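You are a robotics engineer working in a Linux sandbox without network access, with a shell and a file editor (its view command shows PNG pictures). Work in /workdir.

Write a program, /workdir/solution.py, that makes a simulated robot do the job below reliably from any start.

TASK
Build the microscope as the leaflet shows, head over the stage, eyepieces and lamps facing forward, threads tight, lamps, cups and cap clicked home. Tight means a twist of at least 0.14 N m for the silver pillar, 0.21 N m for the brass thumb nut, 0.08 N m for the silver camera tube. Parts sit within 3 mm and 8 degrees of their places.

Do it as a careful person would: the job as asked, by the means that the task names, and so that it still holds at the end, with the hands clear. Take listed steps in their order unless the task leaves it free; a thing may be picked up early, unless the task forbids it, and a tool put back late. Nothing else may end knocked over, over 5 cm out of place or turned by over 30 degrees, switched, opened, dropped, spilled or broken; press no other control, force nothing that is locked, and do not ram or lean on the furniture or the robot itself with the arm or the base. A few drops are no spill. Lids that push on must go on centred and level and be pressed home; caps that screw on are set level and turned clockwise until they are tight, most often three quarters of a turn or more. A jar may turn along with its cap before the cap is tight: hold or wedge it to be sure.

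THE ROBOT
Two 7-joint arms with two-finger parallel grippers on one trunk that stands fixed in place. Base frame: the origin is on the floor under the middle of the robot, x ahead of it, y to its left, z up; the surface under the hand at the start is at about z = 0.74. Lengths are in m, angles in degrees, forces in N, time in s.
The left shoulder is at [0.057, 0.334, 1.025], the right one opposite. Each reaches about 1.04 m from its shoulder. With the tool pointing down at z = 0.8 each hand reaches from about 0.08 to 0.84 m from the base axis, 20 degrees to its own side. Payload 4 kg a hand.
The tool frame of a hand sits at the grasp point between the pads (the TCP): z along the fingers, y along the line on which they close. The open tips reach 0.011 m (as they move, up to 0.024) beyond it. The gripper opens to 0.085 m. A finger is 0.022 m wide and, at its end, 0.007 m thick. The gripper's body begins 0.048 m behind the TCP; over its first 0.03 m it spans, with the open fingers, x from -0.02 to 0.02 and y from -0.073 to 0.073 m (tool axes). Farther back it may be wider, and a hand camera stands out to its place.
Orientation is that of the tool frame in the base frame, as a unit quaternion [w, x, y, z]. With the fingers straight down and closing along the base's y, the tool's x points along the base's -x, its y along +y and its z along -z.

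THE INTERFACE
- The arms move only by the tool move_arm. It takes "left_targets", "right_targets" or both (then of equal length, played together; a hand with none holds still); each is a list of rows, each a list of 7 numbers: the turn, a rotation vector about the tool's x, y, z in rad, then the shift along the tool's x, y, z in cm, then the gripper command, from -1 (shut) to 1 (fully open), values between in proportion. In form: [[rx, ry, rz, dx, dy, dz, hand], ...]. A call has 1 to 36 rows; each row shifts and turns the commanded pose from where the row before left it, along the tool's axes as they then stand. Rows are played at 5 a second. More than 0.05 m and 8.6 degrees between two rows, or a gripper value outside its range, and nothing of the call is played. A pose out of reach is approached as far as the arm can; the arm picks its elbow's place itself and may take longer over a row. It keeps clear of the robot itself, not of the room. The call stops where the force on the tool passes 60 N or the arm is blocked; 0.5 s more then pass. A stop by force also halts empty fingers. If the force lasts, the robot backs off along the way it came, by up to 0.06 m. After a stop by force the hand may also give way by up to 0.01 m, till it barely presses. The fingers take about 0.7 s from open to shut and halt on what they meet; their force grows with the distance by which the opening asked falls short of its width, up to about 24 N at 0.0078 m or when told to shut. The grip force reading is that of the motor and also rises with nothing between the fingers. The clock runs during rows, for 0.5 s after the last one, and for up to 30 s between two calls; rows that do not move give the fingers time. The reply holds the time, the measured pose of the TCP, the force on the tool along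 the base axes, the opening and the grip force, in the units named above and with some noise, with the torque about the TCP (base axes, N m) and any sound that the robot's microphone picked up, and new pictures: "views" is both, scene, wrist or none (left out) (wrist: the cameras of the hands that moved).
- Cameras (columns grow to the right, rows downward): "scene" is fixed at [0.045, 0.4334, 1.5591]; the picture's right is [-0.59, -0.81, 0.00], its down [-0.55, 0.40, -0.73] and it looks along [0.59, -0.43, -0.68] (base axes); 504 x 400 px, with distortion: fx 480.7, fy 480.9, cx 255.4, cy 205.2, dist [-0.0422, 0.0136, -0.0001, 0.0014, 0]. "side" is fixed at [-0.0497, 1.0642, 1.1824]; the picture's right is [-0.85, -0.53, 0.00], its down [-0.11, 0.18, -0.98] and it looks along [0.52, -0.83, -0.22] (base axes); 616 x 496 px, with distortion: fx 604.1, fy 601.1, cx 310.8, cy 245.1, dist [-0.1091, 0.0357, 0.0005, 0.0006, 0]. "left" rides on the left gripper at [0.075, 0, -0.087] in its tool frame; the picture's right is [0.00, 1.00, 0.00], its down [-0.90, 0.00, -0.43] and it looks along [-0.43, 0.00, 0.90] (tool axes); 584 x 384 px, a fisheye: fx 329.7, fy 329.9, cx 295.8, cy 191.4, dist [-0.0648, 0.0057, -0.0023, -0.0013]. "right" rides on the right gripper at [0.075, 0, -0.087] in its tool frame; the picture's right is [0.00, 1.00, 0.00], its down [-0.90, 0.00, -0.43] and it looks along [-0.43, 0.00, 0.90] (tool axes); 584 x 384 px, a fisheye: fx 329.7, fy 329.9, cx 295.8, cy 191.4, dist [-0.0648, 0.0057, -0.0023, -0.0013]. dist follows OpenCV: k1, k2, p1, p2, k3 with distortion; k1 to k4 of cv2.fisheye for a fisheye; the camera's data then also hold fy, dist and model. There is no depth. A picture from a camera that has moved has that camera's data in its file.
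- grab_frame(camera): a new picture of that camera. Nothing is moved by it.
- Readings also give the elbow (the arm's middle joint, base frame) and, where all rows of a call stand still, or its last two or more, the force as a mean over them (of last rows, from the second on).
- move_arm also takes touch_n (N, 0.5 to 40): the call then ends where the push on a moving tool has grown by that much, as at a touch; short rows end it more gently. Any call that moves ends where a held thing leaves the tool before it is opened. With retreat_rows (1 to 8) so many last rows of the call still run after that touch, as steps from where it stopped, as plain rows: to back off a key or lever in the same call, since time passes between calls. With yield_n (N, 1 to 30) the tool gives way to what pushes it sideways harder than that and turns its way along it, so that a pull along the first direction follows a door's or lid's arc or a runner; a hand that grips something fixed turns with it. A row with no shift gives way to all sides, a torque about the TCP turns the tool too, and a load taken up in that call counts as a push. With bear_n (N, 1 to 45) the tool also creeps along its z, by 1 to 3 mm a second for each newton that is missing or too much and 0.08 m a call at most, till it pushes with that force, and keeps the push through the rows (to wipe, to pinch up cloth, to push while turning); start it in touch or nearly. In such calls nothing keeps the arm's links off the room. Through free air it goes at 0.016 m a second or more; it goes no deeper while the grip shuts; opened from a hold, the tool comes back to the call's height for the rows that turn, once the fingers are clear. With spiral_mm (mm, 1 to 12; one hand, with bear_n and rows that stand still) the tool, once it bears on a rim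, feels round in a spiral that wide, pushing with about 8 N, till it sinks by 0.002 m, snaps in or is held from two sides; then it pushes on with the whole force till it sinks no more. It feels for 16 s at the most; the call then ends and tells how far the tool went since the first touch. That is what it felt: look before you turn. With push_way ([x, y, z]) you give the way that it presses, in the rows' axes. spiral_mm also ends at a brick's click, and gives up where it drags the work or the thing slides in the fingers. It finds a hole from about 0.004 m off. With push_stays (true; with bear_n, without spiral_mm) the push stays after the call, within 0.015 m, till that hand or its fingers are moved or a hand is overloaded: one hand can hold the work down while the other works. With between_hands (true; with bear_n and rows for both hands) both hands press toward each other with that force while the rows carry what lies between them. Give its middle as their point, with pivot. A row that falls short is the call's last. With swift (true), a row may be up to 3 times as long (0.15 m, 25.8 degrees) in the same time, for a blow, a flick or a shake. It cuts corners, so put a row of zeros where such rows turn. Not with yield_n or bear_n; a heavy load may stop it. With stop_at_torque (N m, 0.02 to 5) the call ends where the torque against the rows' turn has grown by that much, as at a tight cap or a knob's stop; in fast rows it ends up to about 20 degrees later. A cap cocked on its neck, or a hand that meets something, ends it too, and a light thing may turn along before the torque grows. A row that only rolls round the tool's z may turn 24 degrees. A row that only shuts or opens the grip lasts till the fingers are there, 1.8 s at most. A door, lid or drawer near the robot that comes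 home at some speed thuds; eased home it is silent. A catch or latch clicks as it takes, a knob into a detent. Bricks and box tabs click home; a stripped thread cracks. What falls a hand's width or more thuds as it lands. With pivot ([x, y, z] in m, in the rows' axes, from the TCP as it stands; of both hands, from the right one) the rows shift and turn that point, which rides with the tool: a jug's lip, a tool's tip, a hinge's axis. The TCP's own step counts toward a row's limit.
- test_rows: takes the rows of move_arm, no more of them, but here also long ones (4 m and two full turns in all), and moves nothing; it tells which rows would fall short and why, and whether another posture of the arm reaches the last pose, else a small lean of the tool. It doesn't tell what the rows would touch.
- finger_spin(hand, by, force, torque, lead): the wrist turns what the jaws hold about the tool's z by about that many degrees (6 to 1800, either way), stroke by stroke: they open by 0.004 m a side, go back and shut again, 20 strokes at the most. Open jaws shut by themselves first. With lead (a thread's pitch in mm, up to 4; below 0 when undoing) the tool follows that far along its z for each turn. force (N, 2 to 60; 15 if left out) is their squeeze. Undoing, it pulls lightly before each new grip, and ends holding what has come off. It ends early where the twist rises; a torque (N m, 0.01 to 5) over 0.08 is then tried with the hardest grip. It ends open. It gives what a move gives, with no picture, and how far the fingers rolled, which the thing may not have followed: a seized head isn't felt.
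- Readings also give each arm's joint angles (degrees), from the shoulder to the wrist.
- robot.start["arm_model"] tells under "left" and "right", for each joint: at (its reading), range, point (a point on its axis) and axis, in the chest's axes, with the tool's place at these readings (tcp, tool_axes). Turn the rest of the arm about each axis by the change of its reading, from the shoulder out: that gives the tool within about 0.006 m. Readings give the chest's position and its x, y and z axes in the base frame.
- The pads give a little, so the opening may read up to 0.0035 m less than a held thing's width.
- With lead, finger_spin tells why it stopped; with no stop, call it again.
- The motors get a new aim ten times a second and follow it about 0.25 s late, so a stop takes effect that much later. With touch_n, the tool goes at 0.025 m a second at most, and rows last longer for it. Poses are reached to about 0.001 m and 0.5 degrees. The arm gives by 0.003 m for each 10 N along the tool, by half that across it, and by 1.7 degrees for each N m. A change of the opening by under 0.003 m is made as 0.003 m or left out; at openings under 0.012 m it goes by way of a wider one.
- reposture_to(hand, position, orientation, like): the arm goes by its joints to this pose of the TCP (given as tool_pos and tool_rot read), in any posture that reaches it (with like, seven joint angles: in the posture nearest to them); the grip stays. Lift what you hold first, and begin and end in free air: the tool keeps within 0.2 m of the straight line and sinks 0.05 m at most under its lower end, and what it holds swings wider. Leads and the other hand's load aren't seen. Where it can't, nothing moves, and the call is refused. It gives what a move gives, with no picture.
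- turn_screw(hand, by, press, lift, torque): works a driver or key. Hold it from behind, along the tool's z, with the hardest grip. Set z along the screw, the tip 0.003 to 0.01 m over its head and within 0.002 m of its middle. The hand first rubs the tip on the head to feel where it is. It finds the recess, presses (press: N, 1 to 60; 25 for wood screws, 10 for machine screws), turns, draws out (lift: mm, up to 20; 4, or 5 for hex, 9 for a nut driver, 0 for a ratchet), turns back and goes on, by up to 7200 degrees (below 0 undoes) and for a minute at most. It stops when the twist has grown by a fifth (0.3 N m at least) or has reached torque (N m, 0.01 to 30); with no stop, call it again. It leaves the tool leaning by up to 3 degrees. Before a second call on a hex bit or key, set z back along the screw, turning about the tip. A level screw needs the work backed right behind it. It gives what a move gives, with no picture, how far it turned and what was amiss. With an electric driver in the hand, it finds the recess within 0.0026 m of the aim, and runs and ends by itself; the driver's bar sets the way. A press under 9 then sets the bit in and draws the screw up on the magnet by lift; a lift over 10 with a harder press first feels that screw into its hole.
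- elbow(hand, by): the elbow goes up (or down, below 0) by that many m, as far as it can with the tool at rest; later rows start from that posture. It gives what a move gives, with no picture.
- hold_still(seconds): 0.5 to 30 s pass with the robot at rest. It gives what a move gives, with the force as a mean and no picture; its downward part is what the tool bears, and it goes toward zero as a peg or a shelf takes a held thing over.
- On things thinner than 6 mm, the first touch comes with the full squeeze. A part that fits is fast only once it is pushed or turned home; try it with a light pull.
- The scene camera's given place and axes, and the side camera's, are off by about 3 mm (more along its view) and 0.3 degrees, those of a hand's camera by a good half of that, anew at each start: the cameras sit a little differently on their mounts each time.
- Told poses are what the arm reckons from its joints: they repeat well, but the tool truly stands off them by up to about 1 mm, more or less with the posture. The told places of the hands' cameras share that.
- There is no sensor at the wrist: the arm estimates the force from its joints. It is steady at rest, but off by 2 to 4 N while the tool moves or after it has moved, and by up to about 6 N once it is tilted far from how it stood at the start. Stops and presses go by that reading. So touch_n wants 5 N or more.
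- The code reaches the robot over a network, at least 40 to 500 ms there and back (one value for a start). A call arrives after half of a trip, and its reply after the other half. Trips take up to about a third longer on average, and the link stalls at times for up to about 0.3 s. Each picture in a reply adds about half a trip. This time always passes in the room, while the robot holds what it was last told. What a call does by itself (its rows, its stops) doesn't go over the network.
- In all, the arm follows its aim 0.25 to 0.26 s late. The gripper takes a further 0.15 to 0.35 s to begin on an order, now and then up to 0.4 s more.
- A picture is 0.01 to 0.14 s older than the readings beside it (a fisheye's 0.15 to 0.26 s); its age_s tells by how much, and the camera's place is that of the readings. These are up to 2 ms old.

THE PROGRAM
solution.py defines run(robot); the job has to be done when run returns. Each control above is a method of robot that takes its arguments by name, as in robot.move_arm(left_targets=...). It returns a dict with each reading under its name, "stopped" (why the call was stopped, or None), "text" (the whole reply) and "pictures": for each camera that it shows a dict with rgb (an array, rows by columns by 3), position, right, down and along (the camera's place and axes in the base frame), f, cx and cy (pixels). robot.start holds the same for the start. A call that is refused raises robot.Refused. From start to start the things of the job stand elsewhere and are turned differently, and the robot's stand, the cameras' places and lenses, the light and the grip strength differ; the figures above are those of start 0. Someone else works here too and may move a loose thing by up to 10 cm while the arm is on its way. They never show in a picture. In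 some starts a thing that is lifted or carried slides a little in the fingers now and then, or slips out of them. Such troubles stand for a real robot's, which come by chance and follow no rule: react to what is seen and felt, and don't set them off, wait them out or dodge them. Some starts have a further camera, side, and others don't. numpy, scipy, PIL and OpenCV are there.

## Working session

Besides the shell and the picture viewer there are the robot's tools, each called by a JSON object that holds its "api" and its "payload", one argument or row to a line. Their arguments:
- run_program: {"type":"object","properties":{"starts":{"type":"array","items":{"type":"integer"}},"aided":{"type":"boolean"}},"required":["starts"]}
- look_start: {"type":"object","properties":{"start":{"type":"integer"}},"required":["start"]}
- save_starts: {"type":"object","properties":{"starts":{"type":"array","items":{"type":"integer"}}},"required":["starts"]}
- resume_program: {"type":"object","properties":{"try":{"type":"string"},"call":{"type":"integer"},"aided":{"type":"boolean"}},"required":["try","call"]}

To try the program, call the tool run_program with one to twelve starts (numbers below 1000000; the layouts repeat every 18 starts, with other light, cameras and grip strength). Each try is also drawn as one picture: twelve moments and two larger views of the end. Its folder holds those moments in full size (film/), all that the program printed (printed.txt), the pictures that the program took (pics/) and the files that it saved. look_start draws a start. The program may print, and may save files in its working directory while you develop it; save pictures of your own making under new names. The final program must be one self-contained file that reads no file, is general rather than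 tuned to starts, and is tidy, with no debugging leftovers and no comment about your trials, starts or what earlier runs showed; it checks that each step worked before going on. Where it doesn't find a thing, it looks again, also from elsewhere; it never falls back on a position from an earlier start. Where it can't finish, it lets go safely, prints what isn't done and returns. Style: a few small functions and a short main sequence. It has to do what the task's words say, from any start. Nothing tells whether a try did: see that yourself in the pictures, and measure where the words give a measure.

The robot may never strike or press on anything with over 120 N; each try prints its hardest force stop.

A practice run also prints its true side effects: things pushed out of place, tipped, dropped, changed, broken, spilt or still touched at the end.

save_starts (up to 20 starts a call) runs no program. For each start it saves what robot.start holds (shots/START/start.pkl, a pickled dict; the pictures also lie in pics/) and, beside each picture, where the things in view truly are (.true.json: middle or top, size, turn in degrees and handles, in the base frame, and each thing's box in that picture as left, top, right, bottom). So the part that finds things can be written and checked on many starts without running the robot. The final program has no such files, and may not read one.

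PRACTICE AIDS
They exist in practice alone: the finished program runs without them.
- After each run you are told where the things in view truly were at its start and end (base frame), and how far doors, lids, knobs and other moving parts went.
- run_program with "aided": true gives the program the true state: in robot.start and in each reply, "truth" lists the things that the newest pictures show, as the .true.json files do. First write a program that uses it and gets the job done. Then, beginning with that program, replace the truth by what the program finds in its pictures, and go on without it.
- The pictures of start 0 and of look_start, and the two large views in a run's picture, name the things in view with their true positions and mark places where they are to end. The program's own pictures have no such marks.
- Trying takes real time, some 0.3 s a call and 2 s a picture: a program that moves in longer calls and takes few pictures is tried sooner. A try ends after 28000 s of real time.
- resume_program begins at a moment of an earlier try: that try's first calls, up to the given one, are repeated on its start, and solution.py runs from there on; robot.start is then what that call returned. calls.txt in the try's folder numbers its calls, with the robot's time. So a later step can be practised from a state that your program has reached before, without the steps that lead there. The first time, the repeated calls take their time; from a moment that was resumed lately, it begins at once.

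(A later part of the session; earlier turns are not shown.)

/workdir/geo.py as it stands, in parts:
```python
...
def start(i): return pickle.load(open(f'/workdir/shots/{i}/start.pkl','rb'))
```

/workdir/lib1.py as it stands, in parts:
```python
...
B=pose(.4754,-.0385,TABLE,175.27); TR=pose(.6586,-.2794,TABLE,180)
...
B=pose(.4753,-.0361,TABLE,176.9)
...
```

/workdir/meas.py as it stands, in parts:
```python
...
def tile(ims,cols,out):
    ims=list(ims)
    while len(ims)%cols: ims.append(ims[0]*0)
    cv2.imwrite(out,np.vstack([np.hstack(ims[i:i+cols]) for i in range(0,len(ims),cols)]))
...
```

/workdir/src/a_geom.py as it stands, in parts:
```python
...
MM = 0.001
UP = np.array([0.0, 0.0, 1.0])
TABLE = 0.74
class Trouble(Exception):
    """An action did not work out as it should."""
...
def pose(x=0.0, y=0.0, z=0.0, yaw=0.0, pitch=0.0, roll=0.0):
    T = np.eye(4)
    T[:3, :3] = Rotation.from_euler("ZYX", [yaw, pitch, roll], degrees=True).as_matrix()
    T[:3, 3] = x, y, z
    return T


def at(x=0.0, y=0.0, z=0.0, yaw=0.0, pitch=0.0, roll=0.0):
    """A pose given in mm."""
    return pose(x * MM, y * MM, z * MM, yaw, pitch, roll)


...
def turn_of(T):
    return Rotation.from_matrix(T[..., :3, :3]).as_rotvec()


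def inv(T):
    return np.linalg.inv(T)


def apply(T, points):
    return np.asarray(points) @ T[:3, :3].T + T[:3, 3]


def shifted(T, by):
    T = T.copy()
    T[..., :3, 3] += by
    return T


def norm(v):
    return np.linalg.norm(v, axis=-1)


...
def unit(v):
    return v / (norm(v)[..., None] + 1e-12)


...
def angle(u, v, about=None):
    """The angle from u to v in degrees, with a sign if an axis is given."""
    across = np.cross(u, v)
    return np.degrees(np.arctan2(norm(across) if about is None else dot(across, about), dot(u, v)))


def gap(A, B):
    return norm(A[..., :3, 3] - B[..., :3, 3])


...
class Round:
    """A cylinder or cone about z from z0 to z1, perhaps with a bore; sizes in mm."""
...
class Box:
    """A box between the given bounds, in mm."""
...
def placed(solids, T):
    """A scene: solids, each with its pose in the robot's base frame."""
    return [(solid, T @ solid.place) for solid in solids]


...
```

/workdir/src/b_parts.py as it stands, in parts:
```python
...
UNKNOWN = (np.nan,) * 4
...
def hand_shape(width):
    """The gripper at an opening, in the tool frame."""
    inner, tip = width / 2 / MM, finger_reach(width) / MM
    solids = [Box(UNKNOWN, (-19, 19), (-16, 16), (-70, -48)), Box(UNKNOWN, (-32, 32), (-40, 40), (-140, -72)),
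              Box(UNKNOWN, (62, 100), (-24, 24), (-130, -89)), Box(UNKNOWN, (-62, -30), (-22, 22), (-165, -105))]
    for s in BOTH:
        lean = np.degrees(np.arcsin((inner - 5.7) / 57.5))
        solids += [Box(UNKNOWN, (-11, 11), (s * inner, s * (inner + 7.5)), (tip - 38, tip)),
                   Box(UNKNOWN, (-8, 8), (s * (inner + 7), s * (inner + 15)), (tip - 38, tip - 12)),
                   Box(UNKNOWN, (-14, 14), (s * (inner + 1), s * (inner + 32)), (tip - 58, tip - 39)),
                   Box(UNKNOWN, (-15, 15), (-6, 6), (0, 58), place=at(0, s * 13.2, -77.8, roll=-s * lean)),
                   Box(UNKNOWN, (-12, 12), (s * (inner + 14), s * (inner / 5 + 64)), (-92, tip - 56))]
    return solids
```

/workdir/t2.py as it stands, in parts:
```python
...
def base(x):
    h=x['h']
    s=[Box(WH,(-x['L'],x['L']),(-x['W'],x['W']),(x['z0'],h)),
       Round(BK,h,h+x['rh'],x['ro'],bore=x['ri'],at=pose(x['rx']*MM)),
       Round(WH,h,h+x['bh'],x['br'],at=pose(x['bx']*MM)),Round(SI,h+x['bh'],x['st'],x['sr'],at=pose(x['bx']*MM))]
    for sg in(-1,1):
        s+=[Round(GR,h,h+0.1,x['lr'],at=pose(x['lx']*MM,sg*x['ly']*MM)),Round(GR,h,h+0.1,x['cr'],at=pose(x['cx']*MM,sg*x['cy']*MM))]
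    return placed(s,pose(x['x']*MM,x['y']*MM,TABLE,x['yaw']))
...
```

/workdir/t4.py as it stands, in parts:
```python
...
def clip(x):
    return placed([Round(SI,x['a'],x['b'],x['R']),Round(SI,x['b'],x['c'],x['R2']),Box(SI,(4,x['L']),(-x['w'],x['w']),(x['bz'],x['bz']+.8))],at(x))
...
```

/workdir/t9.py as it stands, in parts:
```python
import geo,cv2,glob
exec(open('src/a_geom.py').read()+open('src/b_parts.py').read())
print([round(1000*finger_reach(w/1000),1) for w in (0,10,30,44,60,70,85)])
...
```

```bash
cd /workdir; head -c 5000 v/truth.txt; wc v/truth.txt; python3 -c "
import geo
s=geo.start(0)
print([k for k in s]); print(s['arm_model']['right'])
print({k:(v if k!='rgb' else v.shape) for k,v in s['pictures']['right'].items()})
"; ls shots/0 shots/0/pics; head -c 1200 shots/0/pics/000_scene.true.json
```

```text
0 (400, 504, 3)
1 (400, 504, 3)
2 (400, 504, 3)
3 (400, 504, 3)
4 (400, 504, 3)
5 (400, 504, 3)
6 (400, 504, 3)
7 (400, 504, 3)
8 (400, 504, 3)
9 (400, 504, 3)
10 (400, 504, 3)
11 (400, 504, 3)
12 (400, 504, 3)
13 (400, 504, 3)
14 (400, 504, 3)
15 (400, 504, 3)
16 (400, 504, 3)
17 (400, 504, 3)
start 0
    microscope base [0.501, -0.031, 0.761] [0.18, 0.23, 0.043] 93.0 0 [0.74, 0.783] {}
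    black stage plate [0.65, -0.223, 0.759] [0.058, 0.058, 0.006] -71.0 0 [0.756, 0.762] {}
    stage clip [0.716, -0.184, 0.768] [0.013, 0.052, 0.035] -71.0 0 [0.751, 0.786] {}
    stage clip [0.732, -0.232, 0.768] [0.013, 0.052, 0.035] -71.0 0 [0.751, 0.786] {}
    blue spacer sleeve [0.744, 0.355, 0.787] [0.034, 0.034, 0.095] 81.0 0 [0.74, 0.835] {}
    red thrust ring [0.674, -0.294, 0.758] [0.04, 0.04, 0.004] -71.0 0 [0.756, 0.76] {}
    focus arm [0.608, 0.17, 0.765] [0.07, 0.171, 0.05] 76.0 0 [0.74, 0.79] {}
    steel washer [0.696, -0.36, 0.757] [0.034, 0.034, 0.003] -71.0 0 [0.756, 0.759] {}
    microscope head [0.588, 0.334, 0.818] [0.096, 0.078, 0.156] 48.0 0 [0.74, 0.896] {}
    green eyepiece camera [0.5, -0.282, 0.766] [0.044, 0.044, 0.052] 91.0 0 [0.74, 0.792] {}
    eyepiece [0.734, -0.087, 0.765] [0.029, 0.029, 0.05] 110.0 0 [0.74, 0.79] {}
    eyepiece [0.542, -0.188, 0.765] [0.029, 0.029, 0.05] 4.0 0 [0.74, 0.79] {}
    spot lamp [0.76, -0.285, 0.805] [0.022, 0.042, 0.102] -71.0 0 [0.754, 0.856] {}
    spot lamp [0.78, -0.342, 0.805] [0.022, 0.042, 0.102] -71.0 0 [0.754, 0.856] {}
    silver pillar [0.704, 0.032, 0.837] [0.025, 0.025, 0.178] -125.0 0 [0.748, 0.926] {}
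    brass thumb nut [0.565, -0.395, 0.747] [0.032, 0.032, 0.014] 177.0 0 [0.74, 0.754] {}
start 1
    microscope base [0.633, -0.082, 0.761] [0.18, 0.23, 0.043] -88.0 0 [0.74, 0.783] {}
    black stage plate [0.652, -0.241, 0.759] [0.058, 0.058, 0.006] -95.0 0 [0.756, 0.762] {}
    stage clip [0.728, -0.233, 0.768] [0.013, 0.052, 0.035] -95.0 0 [0.751, 0.786] {}
    stage clip [0.724, -0.282, 0.768] [0.013, 0.052, 0.035] -95.0 0 [0.751, 0.786] {}
    blue spacer sleeve [0.65, 0.203, 0.787] [0.034, 0.034, 0.095] 1.0 0 [0.74, 0.835] {}
    red thrust ring [0.646, -0.316, 0.758] [0.04, 0.04, 0.004] -95.0 0 [0.756, 0.76] {}
    focus arm [0.538, 0.099, 0.765] [0.07, 0.171, 0.05] -105.0 0 [0.74, 0.79] {}
    steel washer [0.64, -0.385, 0.757] [0.034, 0.034, 0.003] -95.0 0 [0.756, 0.759] {}
    microscope head [0.712, 0.324, 0.818] [0.096, 0.078, 0.156] -105.0 0 [0.74, 0.896] {}
    green eyepiece camera [0.481, -0.286, 0.766] [0.044, 0.044, 0.052] 138.0 0 [0.74, 0.792] {}
    eyepiece [0.557, -0.458, 0.765] [0.029, 0.029, 0.05] -97.0 0 [0.74, 0.79] {}
    eyepiece [0.466, -0.137, 0.765] [0.029, 0.029, 0.05] -163.0 0 [0.74, 0.79] {}
    spot lamp [0.728, -0.343, 0.805] [0.022, 0.042, 0.102] -95.0 0 [0.754, 0.856] {}
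    spot lamp [0.723, -0.403, 0.805] [0.022, 0.042, 0.102] -95.0 0 [0.754, 0.856] {}
    silver pillar [0.738, 0.073, 0.837] [0.025, 0.025, 0.178] -71.0 0 [0.748, 0.926] {}
    brass thumb nut [0.454, -0.193, 0.747] [0.032, 0.032, 0.014] -75.0 0 [0.74, 0.754] {}
start 2
    microscope base [0.606, 0.093, 0.761] [0.18, 0.23, 0.043] -89.0 0 [0.74, 0.783] {}
    black stage plate [0.642, -0.125, 0.759] [0.058, 0.058, 0.006] -78.0 0 [0.756, 0.762] {}
    stage clip [0.713, -0.094, 0.768] [0.013, 0.052, 0.035] -78.0 0 [0.751, 0.786] {}
    stage clip [0.723, -0.143, 0.768] [0.013, 0.052, 0.035] -78.0 0 [0.751, 0.786] {}
    blue spacer sleeve [0.791, 0.332, 0.787] [0.034, 0.034, 0.095] 92.0 0 [0.74, 0.835] {}
    red thrust ring [0.658, -0.198, 0.758] [0.04, 0.04, 0.004] -78.0 0 [0.756, 0.76] {}
    focus arm [0.597, 0.242, 0.765] [0.07, 0.171, 0.05] -86.0 0 [0.74, 0.79] {}
    steel washer [0.673, -0.266, 0.757] [0.034, 0.034, 0.003] -78.0 0 [0.756, 0.759] {}
    microscope head [0.627, 0.383, 0.818] [0.096, 0.078, 0.156] -80.0 0 [0.74, 0.896] {}
    green eyepiece camera [0.455, -0.212, 0.766] [0.044, 0.044, 0.052] -12.0 0 [0.74, 0.792] {}
    eyepiece [0.796, 0.072, 0.765] [0.029, 0.029, 0.05] 19.0 0 [0.74, 0.79] {}
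    eyepiece [0.831, -0.234, 0.765] [0.029, 0.029, 0.05] 114.0 0 [0.74, 0.79] {}
    spot lamp [0.745, -0.2, 0.805] [0.022, 0.042, 0.102] -78.0 0 [0.754, 0.856] {}
    spot lamp [0.758, -0.258, 0.805] [0.022, 0.042, 0.102] -78.0 0 [0.754, 0.856] {}
    silver pillar [0.779, 0.21, 0.837] [0.025, 0.025, 0.178] -79.0 0 [0.748, 0.926] {}
    brass thumb nut [0.525, -0.049, 0.747] [0.032, 0.032, 0.014] 158.0 0 [0.74, 0.754] {}
start 3
    microscope base [0.608, 0.005, 0.761] [0.18, 0.23, 0.043] -94.0 0 [0.74, 0.783] {}
    black stage plate [0.666, -0.176, 0.759] [0.058, 0.058, 0.006] -90.0 0 [0.756, 0.762] {}
    stage clip [0.741, -0.161, 0.768] [0.013, 0.052, 0.035] -90.0 0 [0.751, 0.786] {}
    stage clip [0.741, -0.211, 0.768] [0.013, 0.052, 0.035] -90.0 0 [0.751, 0.786] {}
    blue spacer sleeve [0.87, 0.197, 0.787] [0.034, 0.034, 0.095] -118.0 0 [0.74, 0.835] {}
    red thrust ring [0.666, -0.251, 0.758] [0.04, 0.04, 0.004  324  3906 25478 v/truth.txt
['stopped', 'text', 'clock', 'left_tool_pos', 'left_tool_rot', 'left_contact_force', 'left_torque', 'left_gripper_width', 'left_finger_force', 'left_joint angles', 'left_elbow', 'right_tool_pos', 'right_tool_rot', 'right_contact_force', 'right_torque', 'right_gripper_width', 'right_finger_force', 'right_joint angles', 'right_elbow', 'chest position', 'chest axes', 'pictures', 'arm_model']
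{'at': [-19.34, 33.63, -57.44, 85.78, 28.7, 76.36, 139.71], 'range': [[-175.0, 175.0], [-126.0, 126.0], [-175.0, 175.0], [2.0, 145.0], [-175.0, 175.0], [-117.0, 117.0], [-175.0, 175.0]], 'point': [[0.06, -0.33, -0.1284], [0.0582, -0.3351, 0.0], [0.1661, -0.3797, 0.1752], [0.2729, -0.4135, 0.3533], [0.4238, -0.2772, 0.3071], [0.5019, -0.2101, 0.2821], [0.5017, -0.21, 0.1146]], 'axis': [[0.0, 0.0, 1.0], [0.3311, 0.9436, 0.0], [-0.5226, 0.1834, -0.8326], [-0.484, 0.7401, 0.4669], [-0.7384, -0.6317, 0.236], [-0.65, 0.7599, 0.0003], [0.0003, -0.0001, 1.0]], 'slides': [False, False, False, False, False, False, False], 'tcp': [0.5017, -0.21, -0.0274], 'tool_axes': [[-1.0, -0.0044, 0.0003], [-0.0044, 1.0, 0.0001], [-0.0003, 0.0001, -1.0]]}
{'position': array([ 0.4264, -0.2109,  1.0849]), 'right': array([-4.7e-03,  1.0e+00, -1.0e-04]), 'down': array([0.9025, 0.0043, 0.4306]), 'along': array([ 0.4306,  0.0019, -0.9025]), 'f': 329.7, 'cx': 295.8, 'cy': 191.4, 'fy': 329.9, 'dist': array([-0.0648,  0.0057, -0.0023, -0.0013]), 'model': 'fisheye', 'age_s': 0.21, 'rgb': (384, 584, 3)}
shots/0:
pics
start.pkl

shots/0/pics:
000_left.json
000_left.png
000_left.true.json
000_right.json
000_right.png
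000_right.true.json
000_scene.json
000_scene.png
000_scene.true.json
000_side.json
000_side.png
000_side.true.json
{"time_s": 0.0, "things": [{"name": "microscope base", "centre": [0.501, -0.031, 0.761], "size": [0.18, 0.23, 0.043], "yaw": 93.0, "tilt": 0, "foot_top_z": [0.74, 0.783], "box": [238, 225, 376, 338]}, {"name": "black stage plate", "centre": [0.65, -0.223, 0.759], "size": [0.058, 0.058, 0.006], "yaw": -71.0, "tilt": 0, "foot_top_z": [0.756, 0.762], "box": [313, 192, 337, 209]}, {"name": "stage clip", "centre": [0.716, -0.184, 0.768], "size": [0.013, 0.052, 0.035], "yaw": -71.0, "tilt": 0, "foot_top_z": [0.751, 0.786], "box": [287, 179, 306, 192]}, {"name": "stage clip", "centre": [0.732, -0.232, 0.768], "size": [0.013, 0.052, 0.035], "yaw": -71.0, "tilt": 0, "foot_top_z": [0.751, 0.786], "box": [298, 169, 316, 182]}, {"name": "blue spacer sleeve", "centre": [0.744, 0.355, 0.787], "size": [0.034, 0.034, 0.095], "yaw": 81.0, "tilt": 0, "foot_top_z": [0.74, 0.835], "box": [70, 256, 94, 298]}, {"name": "red thrust ring", "centre": [0.674, -0.294, 0.758], "size": [0.04, 0.04, 0.004], "yaw": -71.0, "tilt": 0, "foot_top_z": [0.756, 0.76], "box": [332, 178, 347, 190]}, {"name": "focus arm", "centre": [0.608, 0.17, 0.765], "size": [0.07, 0.171, 0.05], "yaw": 76.0, "tilt": 0, "foot_top_z": [0
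```

View /workdir/start0/pics/000_scene.png

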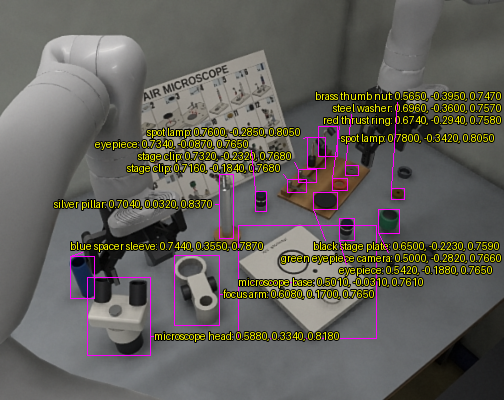

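```bash
cd /workdir; cat > src/c_arm.py <<'EOF'


# ---------------------------------------------------------------- the arms

DOWN = pose(pitch=180)  # fingers straight down, camera toward the robot
LENS_PLACE = at(75, 0, -87, pitch=-25.5) @ at(yaw=90)
WRIST, OPEN, SPAN = 0.3095, 0.085, 0.722


def glide(A, B, shares, long_way=False):
    """Poses on the straight way from A to each B: the tool's axis swings while the tool rolls about it."""
    a, b = A[:3, 2], B[:, :3, 2]
    swing = unit(np.cross(a, b)) * np.radians(angle(a, b))[:, None]
    roll = angle(Rotation.from_rotvec(swing).apply(A[:3, 0].copy()), B[:, :3, 0], b)
    roll = np.radians(roll - 360 * np.sign(roll) * long_way)
    way = np.tile(np.eye(4), (len(B), len(shares), 1, 1))
    for k, u in enumerate(shares):
        way[:, k, :3, :3] = (Rotation.from_rotvec(u * swing).as_matrix() @ A[:3, :3]
                             @ Rotation.from_rotvec(np.outer(u * roll, UP)).as_matrix())
        way[:, k, :3, 3] = (1 - u) * A[:3, 3] + u * B[:, :3, 3]
    return way


def steps(A, B, length=0.035, long_way=False):
    """Poses from A to B, near enough to each other to be the rows of a call."""
    turn = np.degrees(norm(turn_of(inv(A) @ B)))
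    turn = 375 - turn + angle(A[:3, 2], B[:3, 2]) if long_way else turn
    count = int(np.ceil(max(gap(A, B) / length, turn / 7.0, 1)))
    return glide(A, B[None], np.arange(1, count + 1) / count, long_way)[0]


def rod(a, b, radius):
    """A cylinder from a to b, as a scene."""
    x, y, z = b - a
    along = pose(*a, np.degrees(np.arctan2(y, x)), np.degrees(np.arctan2(np.hypot(x, y), z)))
    return placed([Round(UNKNOWN, -radius / 2, norm(b - a) / MM + radius / 2, radius)], along)


class Arm:
    """One arm: its readings, its kinematics and its plain moves."""

    def __init__(self, robot, side):
        self.robot, self.side, self.opening, self.lens = robot, side, OPEN, LENS_PLACE
        model, chest = robot.start["arm_model"][side], pose(*robot.start["chest position"])
        chest[:3, :3] = Rotation.from_matrix(np.transpose(robot.start["chest axes"])).as_matrix()
        self.zero, self.limits = np.radians(model["at"]), np.radians(model["range"])
        self.points, self.axes = apply(chest, model["point"]), unit(np.array(model["axis"]) @ chest[:3, :3].T)
        self.twists = np.zeros((7, 4, 4))
        self.twists[:, :3, :3] = np.cross(np.eye(3), self.axes[:, None])
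        self.twists[:, :3, 3] = np.cross(self.points, self.axes)
        self.shoulder = self.points[1]
        self.read(robot.start)
        self.tool_zero = self.T
        self.rest = pose(0.42, self.shoulder[1], 1.05, yaw=180) @ DOWN
        self.rest_joints = self.follow(self.q, np.array([[self.T] * 9 + [self.rest]]), turn_first=True)[0][0, -1]

    def read(self, reply):
        w, x, y, z = reply[self.side + "_tool_rot"]
        self.T = pose(*reply[self.side + "_tool_pos"])
        self.T[:3, :3] = Rotation.from_quat([x, y, z, w]).as_matrix()
        self.q = np.radians(reply[self.side + "_joint angles"])
        self.width = reply[self.side + "_gripper_width"]
        self.force = np.array(reply[self.side + "_contact_force"])
        return reply
EOF
python3 - <<'EOF'
import geo,numpy as np
exec(open('src/a_geom.py').read())
L=at(75, 0, -87, pitch=-25.5) @ at(yaw=90)
print(L.round(3))
for i in (0,5,11):
    s=geo.start(i)
    for h in ('left','right'):
        c=s['pictures'][h]; w,x,y,z=s[h+'_tool_rot']; T=pose(*s[h+'_tool_pos']); T[:3,:3]=Rotation.from_quat([x,y,z,w]).as_matrix()
        C=np.eye(4); C[:3,:3]=np.array([c['right'],c['down'],c['along']]).T; C[:3,3]=c['position']
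        D=inv(T@L)@C; print(i,h,np.round(D[:3,3]*1000,2),np.degrees(turn_of(D)).round(2),c['f'],c['cx'],c['cy'],c['dist'],s[h+'_tool_pos'],s[h+'_joint angles'])
EOF
grep -h -m3 -A3 elbow runs/009_start2/calls.txt | head -20; grep -n elbow runs/009_start2/printed.txt | head
```

```text
[[ 0.    -0.903 -0.431  0.075]
 [ 1.     0.     0.     0.   ]
 [ 0.    -0.431  0.903 -0.087]
 [ 0.     0.     0.     1.   ]]
0 left [ 0.55  0.65 -0.91] [-0.07  0.03 -0.06] 329.7 295.8 191.4 [-0.0648  0.0057 -0.0023 -0.0013] [0.5173, 0.2967, 1.0097] [-35.3, 40.3, -72.8, 84.0, 38.5, 83.7, 142.4]
0 right [-0.4  -0.14 -0.4 ] [-0.01  0.01 -0.04] 329.7 295.8 191.4 [-0.0648  0.0057 -0.0023 -0.0013] [0.5017, -0.2102, 0.9976] [-19.3, 33.6, -57.4, 85.8, 28.7, 76.4, 139.7]
5 left [-0.38  0.87 -1.41] [-0.02  0.02 -0.03] 329.7 295.8 191.4 [-0.0648  0.0057 -0.0023 -0.0013] [0.464, 0.2831, 1.0916] [-37.3, 25.1, -67.8, 81.8, 23.1, 88.2, 150.8]
5 right [ 0.35  0.21 -0.73] [-0.03 -0.06  0.  ] 329.7 295.8 191.4 [-0.0648  0.0057 -0.0023 -0.0013] [0.499, -0.2165, 0.9947] [-21.4, 34.1, -59.7, 87.0, 30.0, 76.1, 138.6]
11 left [-0.3  -0.02 -0.89] [0.05 0.05 0.02] 329.7 295.8 191.4 [-0.0648  0.0057 -0.0023 -0.0013] [0.5217, 0.1525, 0.9858] [3.4, 31.0, -28.9, 80.1, 15.1, 72.7, 146.7]
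11 right [ 0.2   0.17 -0.42] [ 0.07  0.06 -0.01] 329.7 295.8 191.4 [-0.0648  0.0057 -0.0023 -0.0013] [0.4724, -0.2685, 1.0894] [-35.5, 29.7, -73.5, 80.3, 28.4, 90.3, 144.5]
12 21.8 s elbow
13 23.9 s elbow
14 25.9 s elbow
15 27.1 s move_arm
16 29.4 s move_arm
17 31.8 s move_arm
14:r elbow 0.1 [6.8, 29.7, -13.1, 76.0, 6.6, 75.1, -19.9] [0.267, -0.311, 1.3909]  err 1 21.8
16:r elbow -0.03 [-10.8, 36.4, -46.8, 75.2, 26.1, 79.2, -35.0] [0.3, -0.3839, 1.366]  err 1 23.9
18:r elbow 0.1 [5.7, 29.9, -15.0, 75.9, 7.6, 75.1, -20.7] [0.2681, -0.3148, 1.3899]  err 1 25.9
```

```bash
cd /workdir; python3 - <<'EOF'
s=open('src/c_arm.py').read()
s=s[:s.index('class Arm:')]+'''class Arm:
    """One arm: its readings, its kinematics and its plain moves."""

    def __init__(self, robot, side):
        self.robot, self.side, self.opening, self.mount = robot, side, OPEN, np.eye(4)
        model, chest = robot.start["arm_model"][side], pose(*robot.start["chest position"])
        chest[:3, :3] = Rotation.from_matrix(np.transpose(robot.start["chest axes"])).as_matrix()
        self.zero, self.limits = np.radians(model["at"]), np.radians(model["range"])
        self.points, self.axes = apply(chest, model["point"]), unit(np.array(model["axis"]) @ chest[:3, :3].T)
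        self.twists = np.zeros((7, 4, 4))
        self.twists[:, :3, :3] = np.cross(np.eye(3), self.axes[:, None])
        self.twists[:, :3, 3] = np.cross(self.points, self.axes)
        self.shoulder = self.points[1]
        self.read(robot.start)
        self.tool_zero = self.T
        self.rest = pose(0.45, self.shoulder[1], 1.06, yaw=180) @ DOWN
        self.rest_joints = np.radians([0, 10, 0, 85, 0, 85, 0])
        self.rest_joints = self.follow(self.rest_joints, np.array([[self.rest] * 12]))[0][0, -1]

    def read(self, reply):
        w, x, y, z = reply[self.side + "_tool_rot"]
        self.T = pose(*reply[self.side + "_tool_pos"])
        self.T[:3, :3] = Rotation.from_quat([x, y, z, w]).as_matrix()
        self.q = np.radians(reply[self.side + "_joint angles"])
        self.width = reply[self.side + "_gripper_width"]
        self.force = np.array(reply[self.side + "_contact_force"])
        return reply

    def chain(self, q):
        """The tool's pose and the joints' points and axes for each row of joint angles."""
        turns = (q - self.zero)[..., None, None]
        moves = np.eye(4) + np.sin(turns) * self.twists + (1 - np.cos(turns)) * (self.twists @ self.twists)
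        moves = np.stack(list(itertools.accumulate(moves.swapaxes(0, 1), np.matmul)), 1)
        points = (moves[..., :3, :3] @ self.points[..., None])[..., 0] + moves[..., :3, 3]
        return moves[:, -1] @ self.tool_zero, points, (moves[..., :3, :3] @ self.axes[..., None])[..., 0]

    def follow(self, q, ways):
        """Joint angles, joint points and strain along ways (ways x poses), with the elbow kept up."""
        q, found = np.broadcast_to(q, (len(ways), 7)), []
        for goal in ways.swapaxes(0, 1):
            for lift in (2.0, 0.0, 0.0):
                T, points, axes = self.chain(q)
                miss = np.c_[goal[:, :3, 3] - T[:, :3, 3], np.cross(T[:, :3, :3], goal[:, :3, :3], axis=1).sum(2) / 2]
                J = np.concatenate([np.cross(axes, T[:, None, :3, 3] - points), axes], 2).swapaxes(1, 2)
                rise = np.cross(axes, points[:, 3:4] - points)[..., 2] * (np.arange(7) < 3)
                rise *= lift * (abs(q[:, 5:6]) > 0.5)
                rest = np.linalg.solve(J @ J.swapaxes(1, 2) + 1e-5 * np.eye(6), miss[..., None] - J @ rise[..., None])
                q = q + np.clip(rise + (J.swapaxes(1, 2) @ rest)[..., 0], -0.4, 0.4)
            found.append((q, points, self.strain(q, points) + 100 * norm(miss)))
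        return [np.stack(column, 1) for column in zip(*found)]

    def strain(self, q, points):
        """From 0 for an easy posture to 1 and more for one at the arm's limits."""
        room = np.degrees(np.minimum(q - self.limits[:, 0], self.limits[:, 1] - q)) / [12, 8, 12, 14, 20, 5, 18]
        straight = np.hypot(np.sin(q[:, 5]), np.cos(q[:, 4])) / 0.25
        return (1 / np.maximum(np.c_[room, straight], 0.1) ** 2).max(1)

    def span(self, T):
        return norm(T[..., :3, 3] - WRIST * T[..., :3, 2] - self.shoulder)

    def body(self):
        """The arm as it stands, as a scene."""
        points = self.chain(self.q[None])[1][0]
        links = [solid for a, b in ((1, 3), (3, 5), (5, 6)) for solid in rod(points[a], points[b], 58)]
        return links + placed(hand_shape(self.width), self.T)

    def play(self, poses, **options):
        """Moves through the poses; returns the last reply."""
        hand, before, rows = 2 * np.clip(self.opening / OPEN, 0, 1) - 1, self.T, []
        for T in poses:
            step, before = inv(before) @ T, T
            rows.append([float(v) for v in (*turn_of(step), *100 * step[:3, 3], hand)])
        for first in range(0, len(rows), 36):
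            reply = self.read(self.robot.move_arm(**{self.side + "_targets": rows[first:first + 36]}, **options))
            if reply["stopped"]:
                break
        return reply

    def go(self, T, length=0.035, exact=False, **options):
        """Goes straight to a pose, in rows of the given length."""
        reply = self.play([*steps(self.T, T, length), T], **options)
        for _ in range(2 * exact):
            if not reply["stopped"] and gap(self.T, T) > 0.0003:
                reply = self.play([T, T])
        if reply["stopped"] or gap(self.T, T) > 0.008:
            raise Trouble(f"the {self.side} hand did not get where it should: {reply['stopped']}")

    def sweep(self, poses):
        """Goes through free air, a stretch at a time, and keeps the elbow up."""
        for stretch in np.array_split(poses, len(poses) // 9 + 1):
            reply = self.play([*stretch, stretch[-1]])
            if reply["stopped"] or gap(self.T, stretch[-1]) > 0.02:
                raise Trouble(f"the {self.side} arm was held up: {reply['stopped']}")
            self.raise_elbow()

    def raise_elbow(self):
        shoulder, elbow, wrist = self.chain(self.q[None])[1][0, [1, 3, 5]]
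        if abs(self.q[5]) > 0.5 and angle(np.cross(wrist - shoulder, UP), np.cross(wrist - shoulder, elbow - shoulder)) > 24:
            self.read(self.robot.elbow(hand=self.side, by=0.2))

    def set_opening(self, opening):
        self.opening = opening
        self.play([self.T])

    def look(self):
        return Picture(self.robot.grab_frame(camera=self.side)["pictures"][self.side], self)
'''
open('src/c_arm.py','w').write(s)
s=open('src/b_parts.py').read()
s=s.replace('''Box(UNKNOWN, (62, 100), (-24, 24), (-130, -89)), Box(UNKNOWN, (-62, -30), (-22, 22), (-165, -105))]''','''Box(UNKNOWN, (62, 100), (-24, 24), (-130, -89)), Box(UNKNOWN, (-62, -30), (-22, 22), (-150, -88)),
              Box(UNKNOWN, (30, 84), (-46, 46), (-190, -140)), Round(UNKNOWN, -200, -140, 47)]''')
open('src/b_parts.py','w').write(s)
EOF
cat > e13.py <<'EOF'
import pickle
class Picture:
    def __init__(s,p,arm): s.p=p
def view_pose(x,y,yaw,z=0.985):
    return pose(x,y,z,yaw)@pose(pitch=25.5)@DOWN
def run(robot):
    log=[]
    for side,sg in (('right',-1),('left',1)):
        A=Arm(robot,side)
        A.sweep(steps(A.T,shifted(A.T,[0,0,max(0.001,1.03-A.T[2,3])])))
    for side,sg,spots in (('left',1,[(0.48,0.42,-90),(0.72,0.42,-90),(0.72,0.22,-90),(0.72,0.18,90),(0.48,0.2,90),(0.5,0.0,90)]),('right',-1,[(0.48,-0.38,90),(0.74,-0.38,90),(0.74,-0.15,90),(0.72,-0.15,-90),(0.48,-0.2,-90),(0.6,0.0,-90)])):
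        A=Arm(robot,side); A.read(robot.hold_still(seconds=0.5))
        for x,y,yaw in spots+[None and 0][:0]:
            G=view_pose(x,y,yaw)
            ways=[steps(A.T,G,long_way=l) for l in (False,True)]
            res=[A.follow(A.q,w[None]) for w in ways]
            k=int(np.argmin([r[2].max() for r in res]))
            try: A.sweep(ways[k])
            except Trouble as e: print(e)
            r=robot.grab_frame(camera=side)
            log.append(dict(side=side,T=A.T,q=A.q,pred=res[k][0][0,-1],strain=res[k][2].max(),pic=r['pictures'][side],truth=r.get('truth')))
        ways=[steps(A.T,A.rest,long_way=l) for l in (False,True)]
        A.sweep(min(ways,key=lambda w:A.follow(A.q,w[None])[2].max()))
    pickle.dump(log,open('log.pkl','wb'))
EOF
cat > t10.py <<'EOF'
import geo,time,types
exec(''.join(open('src/'+f).read() for f in ('a_geom.py','b_parts.py','c_arm.py'))+open('e13.py').read())
np.set_printoptions(precision=2,suppress=True,linewidth=200)
R=types.SimpleNamespace(start=geo.start(11))
for side,spots in (('left',[(0.48,0.42,-90),(0.72,0.42,-90),(0.72,0.22,-90),(0.72,0.18,90),(0.48,0.2,90),(0.5,0.0,90)]),('right',[(0.48,-0.38,90),(0.74,-0.38,90),(0.74,-0.15,90),(0.72,-0.15,-90),(0.48,-0.2,-90),(0.6,0.0,-90)])):
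    A=Arm(R,side); print(np.degrees(A.rest_joints), gap(A.chain(A.rest_joints[None])[0][0],A.rest))
    for x,y,yaw in spots:
        G=view_pose(x,y,yaw); t=time.time()
        ways=[steps(A.T,G,long_way=l) for l in (False,True)]
        res=[A.follow(A.q,w[None]) for w in ways]; k=int(np.argmin([r[2].max() for r in res]))
        A.T=G; A.q=res[k][0][0,-1]
        print(side,x,y,yaw,k,len(ways[k]),np.degrees(A.q).round(),res[k][2].max().round(2),res[k][1][0,:,[3,5],1].min().round(2),(G@LENS_PLACE)[:3,2:].T,round(time.time()-t,2))
EOF
python3 t10.py | tr -d '\n' | sed 's/left/\nleft/g;s/right/\nright/g'
```

```text
[-0.15 11.4   1.05 91.06 -0.22 77.51  1.24] 1.5336414070286792e-13
left 0.48 0.42 -90 1 44 [ 27.  22.  30.  99.  17.  62. -97.] 0.31 0.16 [[ 0.   -0.   -1.  ] [ 0.48  0.45  1.1 ]] 0.04
left 0.72 0.42 -90 1 54 [  5.  56.   3.  34.  23.  91. -92.] 0.19 0.26 [[ 0.   -0.   -1.  ] [ 0.72  0.45  1.1 ]] 0.04
left 0.72 0.22 -90 0 6 [ 20.  76.   6. -11.  22. 122. -97.] 101.33 0.09 [[ 0.   -0.   -1.  ] [ 0.72  0.25  1.1 ]] 0.04
left 0.72 0.18 90 0 26 [   2.   55.    2.   35.  -27.   90. -271.] 101.69 0.1 [[ 0.    0.   -1.  ] [ 0.72  0.15  1.1 ]] 0.04
left 0.48 0.2 90 1 54 [   1.   20.    2.   99.  -29.   64. -255.] 100.0 0.31 [[ 0.    0.   -1.  ] [ 0.48  0.17  1.1 ]] 0.04
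left 0.5 0.0 90 1 54 [  25.   28.    2.   87.  -29.   58. -279.] 100.0 0.13 [[ 0.    0.   -1.  ] [ 0.5  -0.03  1.1 ]] 0.04[-0.03 11.38  1.   91.11 -0.19 77.48  1.06] 1.5260903949119316e-13
right 0.48 -0.38 90 1 44 [  24.   22.   18.   98.   21.   66. -106.] 0.31 -0.44 [[ 0.    0.   -1.  ] [ 0.48 -0.41  1.1 ]] 0.04
right 0.74 -0.38 90 1 54 [  7.  63.   4.  18.  22. 101. -92.] 0.72 -0.29 [[ 0.    0.   -1.  ] [ 0.74 -0.41  1.1 ]] 0.04
right 0.74 -0.15 90 1 54 [ 30.  59.  74.  11. -32. 103. -92.] 133.32 -0.29 [[ 0.    0.   -1.  ] [ 0.74 -0.18  1.1 ]] 0.04
right 0.72 -0.15 -90 0 26 [  14.   58.   40.   35.  -58.   96. -265.] 140.35 -0.31 [[ 0.   -0.   -1.  ] [ 0.72 -0.12  1.1 ]] 0.04
right 0.48 -0.2 -90 1 54 [   1.   20.    3.   99.  -30.   64. -255.] 100.0 -0.33 [[ 0.   -0.   -1.  ] [ 0.48 -0.17  1.1 ]] 0.04
right 0.6 0.0 -90 1 54 [  21.   40.    3.   65.  -28.   68. -280.] 100.0 -0.33 [[ 0.   -0.   -1.  ] [ 0.6   0.03  1.1 ]] 0.04
```

```bash
cd /workdir; cat > e13.py <<'EOF'
import pickle
class Picture:
    def __init__(s,p,arm): s.p=p
def view_pose(x,y,yaw,z=0.98):
    return pose(x,y,z,yaw)@pose(pitch=25.5)@DOWN
def best(A,G):
    ways=[steps(A.T,G,long_way=l) for l in (False,True)]
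    res=[A.follow(A.q,w[None]) for w in ways]
    k=int(np.argmin([r[2].max() for r in res])); return ways[k],res[k]
def spots(s): return [view_pose(x,y*s,yaw*s) for x,y,yaw in ((0.46,0.42,-90),(0.67,0.42,-90),(0.67,0.27,90),(0.46,0.25,90),(0.46,0.06,90),(0.66,0.09,90))]
def run(robot):
    log=[]; base=[t for t in robot.start['truth'] if 'base' in t['name']][0]
    B=pose(*base['centre'][:2],TABLE,base['yaw']-90)
    for side,sg in (('right',-1),('left',1)):
        A=Arm(robot,side)
        A.go(shifted(A.T,[0,0,max(0.001,1.03-A.T[2,3])])); A.sweep(best(A,A.rest)[0])
    for side,sg in (('left',1),('right',-1)):
        A=Arm(robot,side); A.read(robot.hold_still(seconds=0.5))
        x,y=B[:2,3]; x=min(x,0.58)
        near=[pose(x,y,z,yaw*sg)@DOWN for z,yaw in ((0.95,90),(0.865,90),(0.865,-90),(0.97,-90))]
        for n,G in enumerate(spots(sg)+near):
            w,res=best(A,G)
            try: A.sweep(w)
            except Trouble as e: print(e,n)
            if n in (6,9): continue
            A.go(G)
            r=robot.grab_frame(camera=side)
            log.append(dict(side=side,T=A.T,q=A.q,pred=res[0][0,-1],strain=res[2].max(),pic=r['pictures'][side],truth=r.get('truth')))
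        A.sweep(best(A,A.rest)[0])
    pickle.dump(log,open('log.pkl','wb'))
EOF
cat > t10.py <<'EOF'
import geo,time,types
exec(''.join(open('src/'+f).read() for f in ('a_geom.py','b_parts.py','c_arm.py'))+open('e13.py').read())
np.set_printoptions(precision=2,suppress=True,linewidth=200)
R=types.SimpleNamespace(start=geo.start(11))
for side,sg in (('left',1),('right',-1)):
    A=Arm(R,side)
    for G in [A.rest]+spots(sg)+[pose(.58,-.1*sg,z,yaw*sg)@DOWN for z,yaw in ((0.95,90),(0.865,90),(0.865,-90),(0.97,-90))]+[A.rest]:
        w,res=best(A,G); A.T=G; A.q=res[0][0,-1]
        print(side,G[:3,3],len(w),np.degrees(A.q).round(),res[2].max().round(2),res[1][0,:,[3,5],1].min().round(2))
EOF
python3 t10.py; cat src/a_geom.py src/b_parts.py src/c_arm.py e13.py > solution.py
```

```text
left [0.45 0.34 1.06] 26 [14. 11. 19. 92. -4. 78.  5.] 0.3 0.16
left [0.46 0.42 0.98] 14 [ 28.  20.  30. 104.  18.  60. -99.] 0.11 0.27
left [0.67 0.42 0.98] 6 [ 11.  46.  18.  55.  13.  80. -91.] 0.09 0.26
left [0.67 0.27 0.98] 36 [-12.  47. -14.  53. -16.  82.  95.] 0.08 0.28
left [0.46 0.25 0.98] 7 [-15.  19. -10. 102. -25.  64. 108.] 0.11 0.37
left [0.46 0.06 0.98] 6 [ 10.  22. -12.  99. -25.  53.  83.] 0.11 0.19
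left [0.66 0.09 0.98] 6 [  9.  46.  -3.  55. -23.  75.  85.] 0.07 0.2
left [ 0.58 -0.1   0.95] 6 [41. 59.  8. 28. -7. 94. 53.] 0.31 -0.1
left [ 0.58 -0.1   0.86] 3 [42. 60.  7. 40. -6. 80. 53.] 0.21 -0.1
left [ 0.58 -0.1   0.86] 28 [  44.   60.   14.   41.  -13.   80. -124.] 0.13 -0.1
left [ 0.58 -0.1   0.97] 3 [  42.   60.   12.   23.  -10.   98. -127.] 0.46 -0.1
left [0.45 0.34 1.06] 14 [-1. 11. -1. 91.  0. 78.  1.] 0.23 -0.07
right [ 0.45 -0.33  1.06] 28 [-5. 12. -5. 91.  1. 77. -0.] 0.31 -0.44
right [ 0.46 -0.42  0.98] 14 [  15.   19.   12.  103.   24.   63. -106.] 0.11 -0.34
right [ 0.67 -0.42  0.98] 6 [  7.  46.   8.  55.  20.  81. -95.] 0.08 -0.3
right [ 0.67 -0.27  0.98] 36 [-13.  47. -14.  53. -15.  82.  95.] 0.08 -0.4
right [ 0.46 -0.25  0.98] 7 [-15.  19. -10. 102. -25.  64. 108.] 0.11 -0.4
right [ 0.46 -0.06  0.98] 6 [ 10.  22. -12.  99. -25.  53.  83.] 0.11 -0.36
right [ 0.66 -0.09  0.98] 6 [  9.  46.  -3.  55. -23.  75.  85.] 0.07 -0.31
right [0.58 0.1  0.95] 6 [41. 59.  8. 28. -7. 93. 53.] 0.31 -0.26
right [0.58 0.1  0.86] 3 [42. 60.  7. 41. -6. 79. 53.] 0.2 -0.09
right [0.58 0.1  0.86] 28 [  44.   60.   14.   41.  -13.   80. -124.] 0.13 -0.09
right [0.58 0.1  0.97] 3 [  42.   60.   12.   23.  -10.   98. -127.] 0.46 -0.09
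right [ 0.45 -0.33  1.06] 14 [-1. 11. -1. 91.  0. 77.  1.] 0.23 -0.34
```

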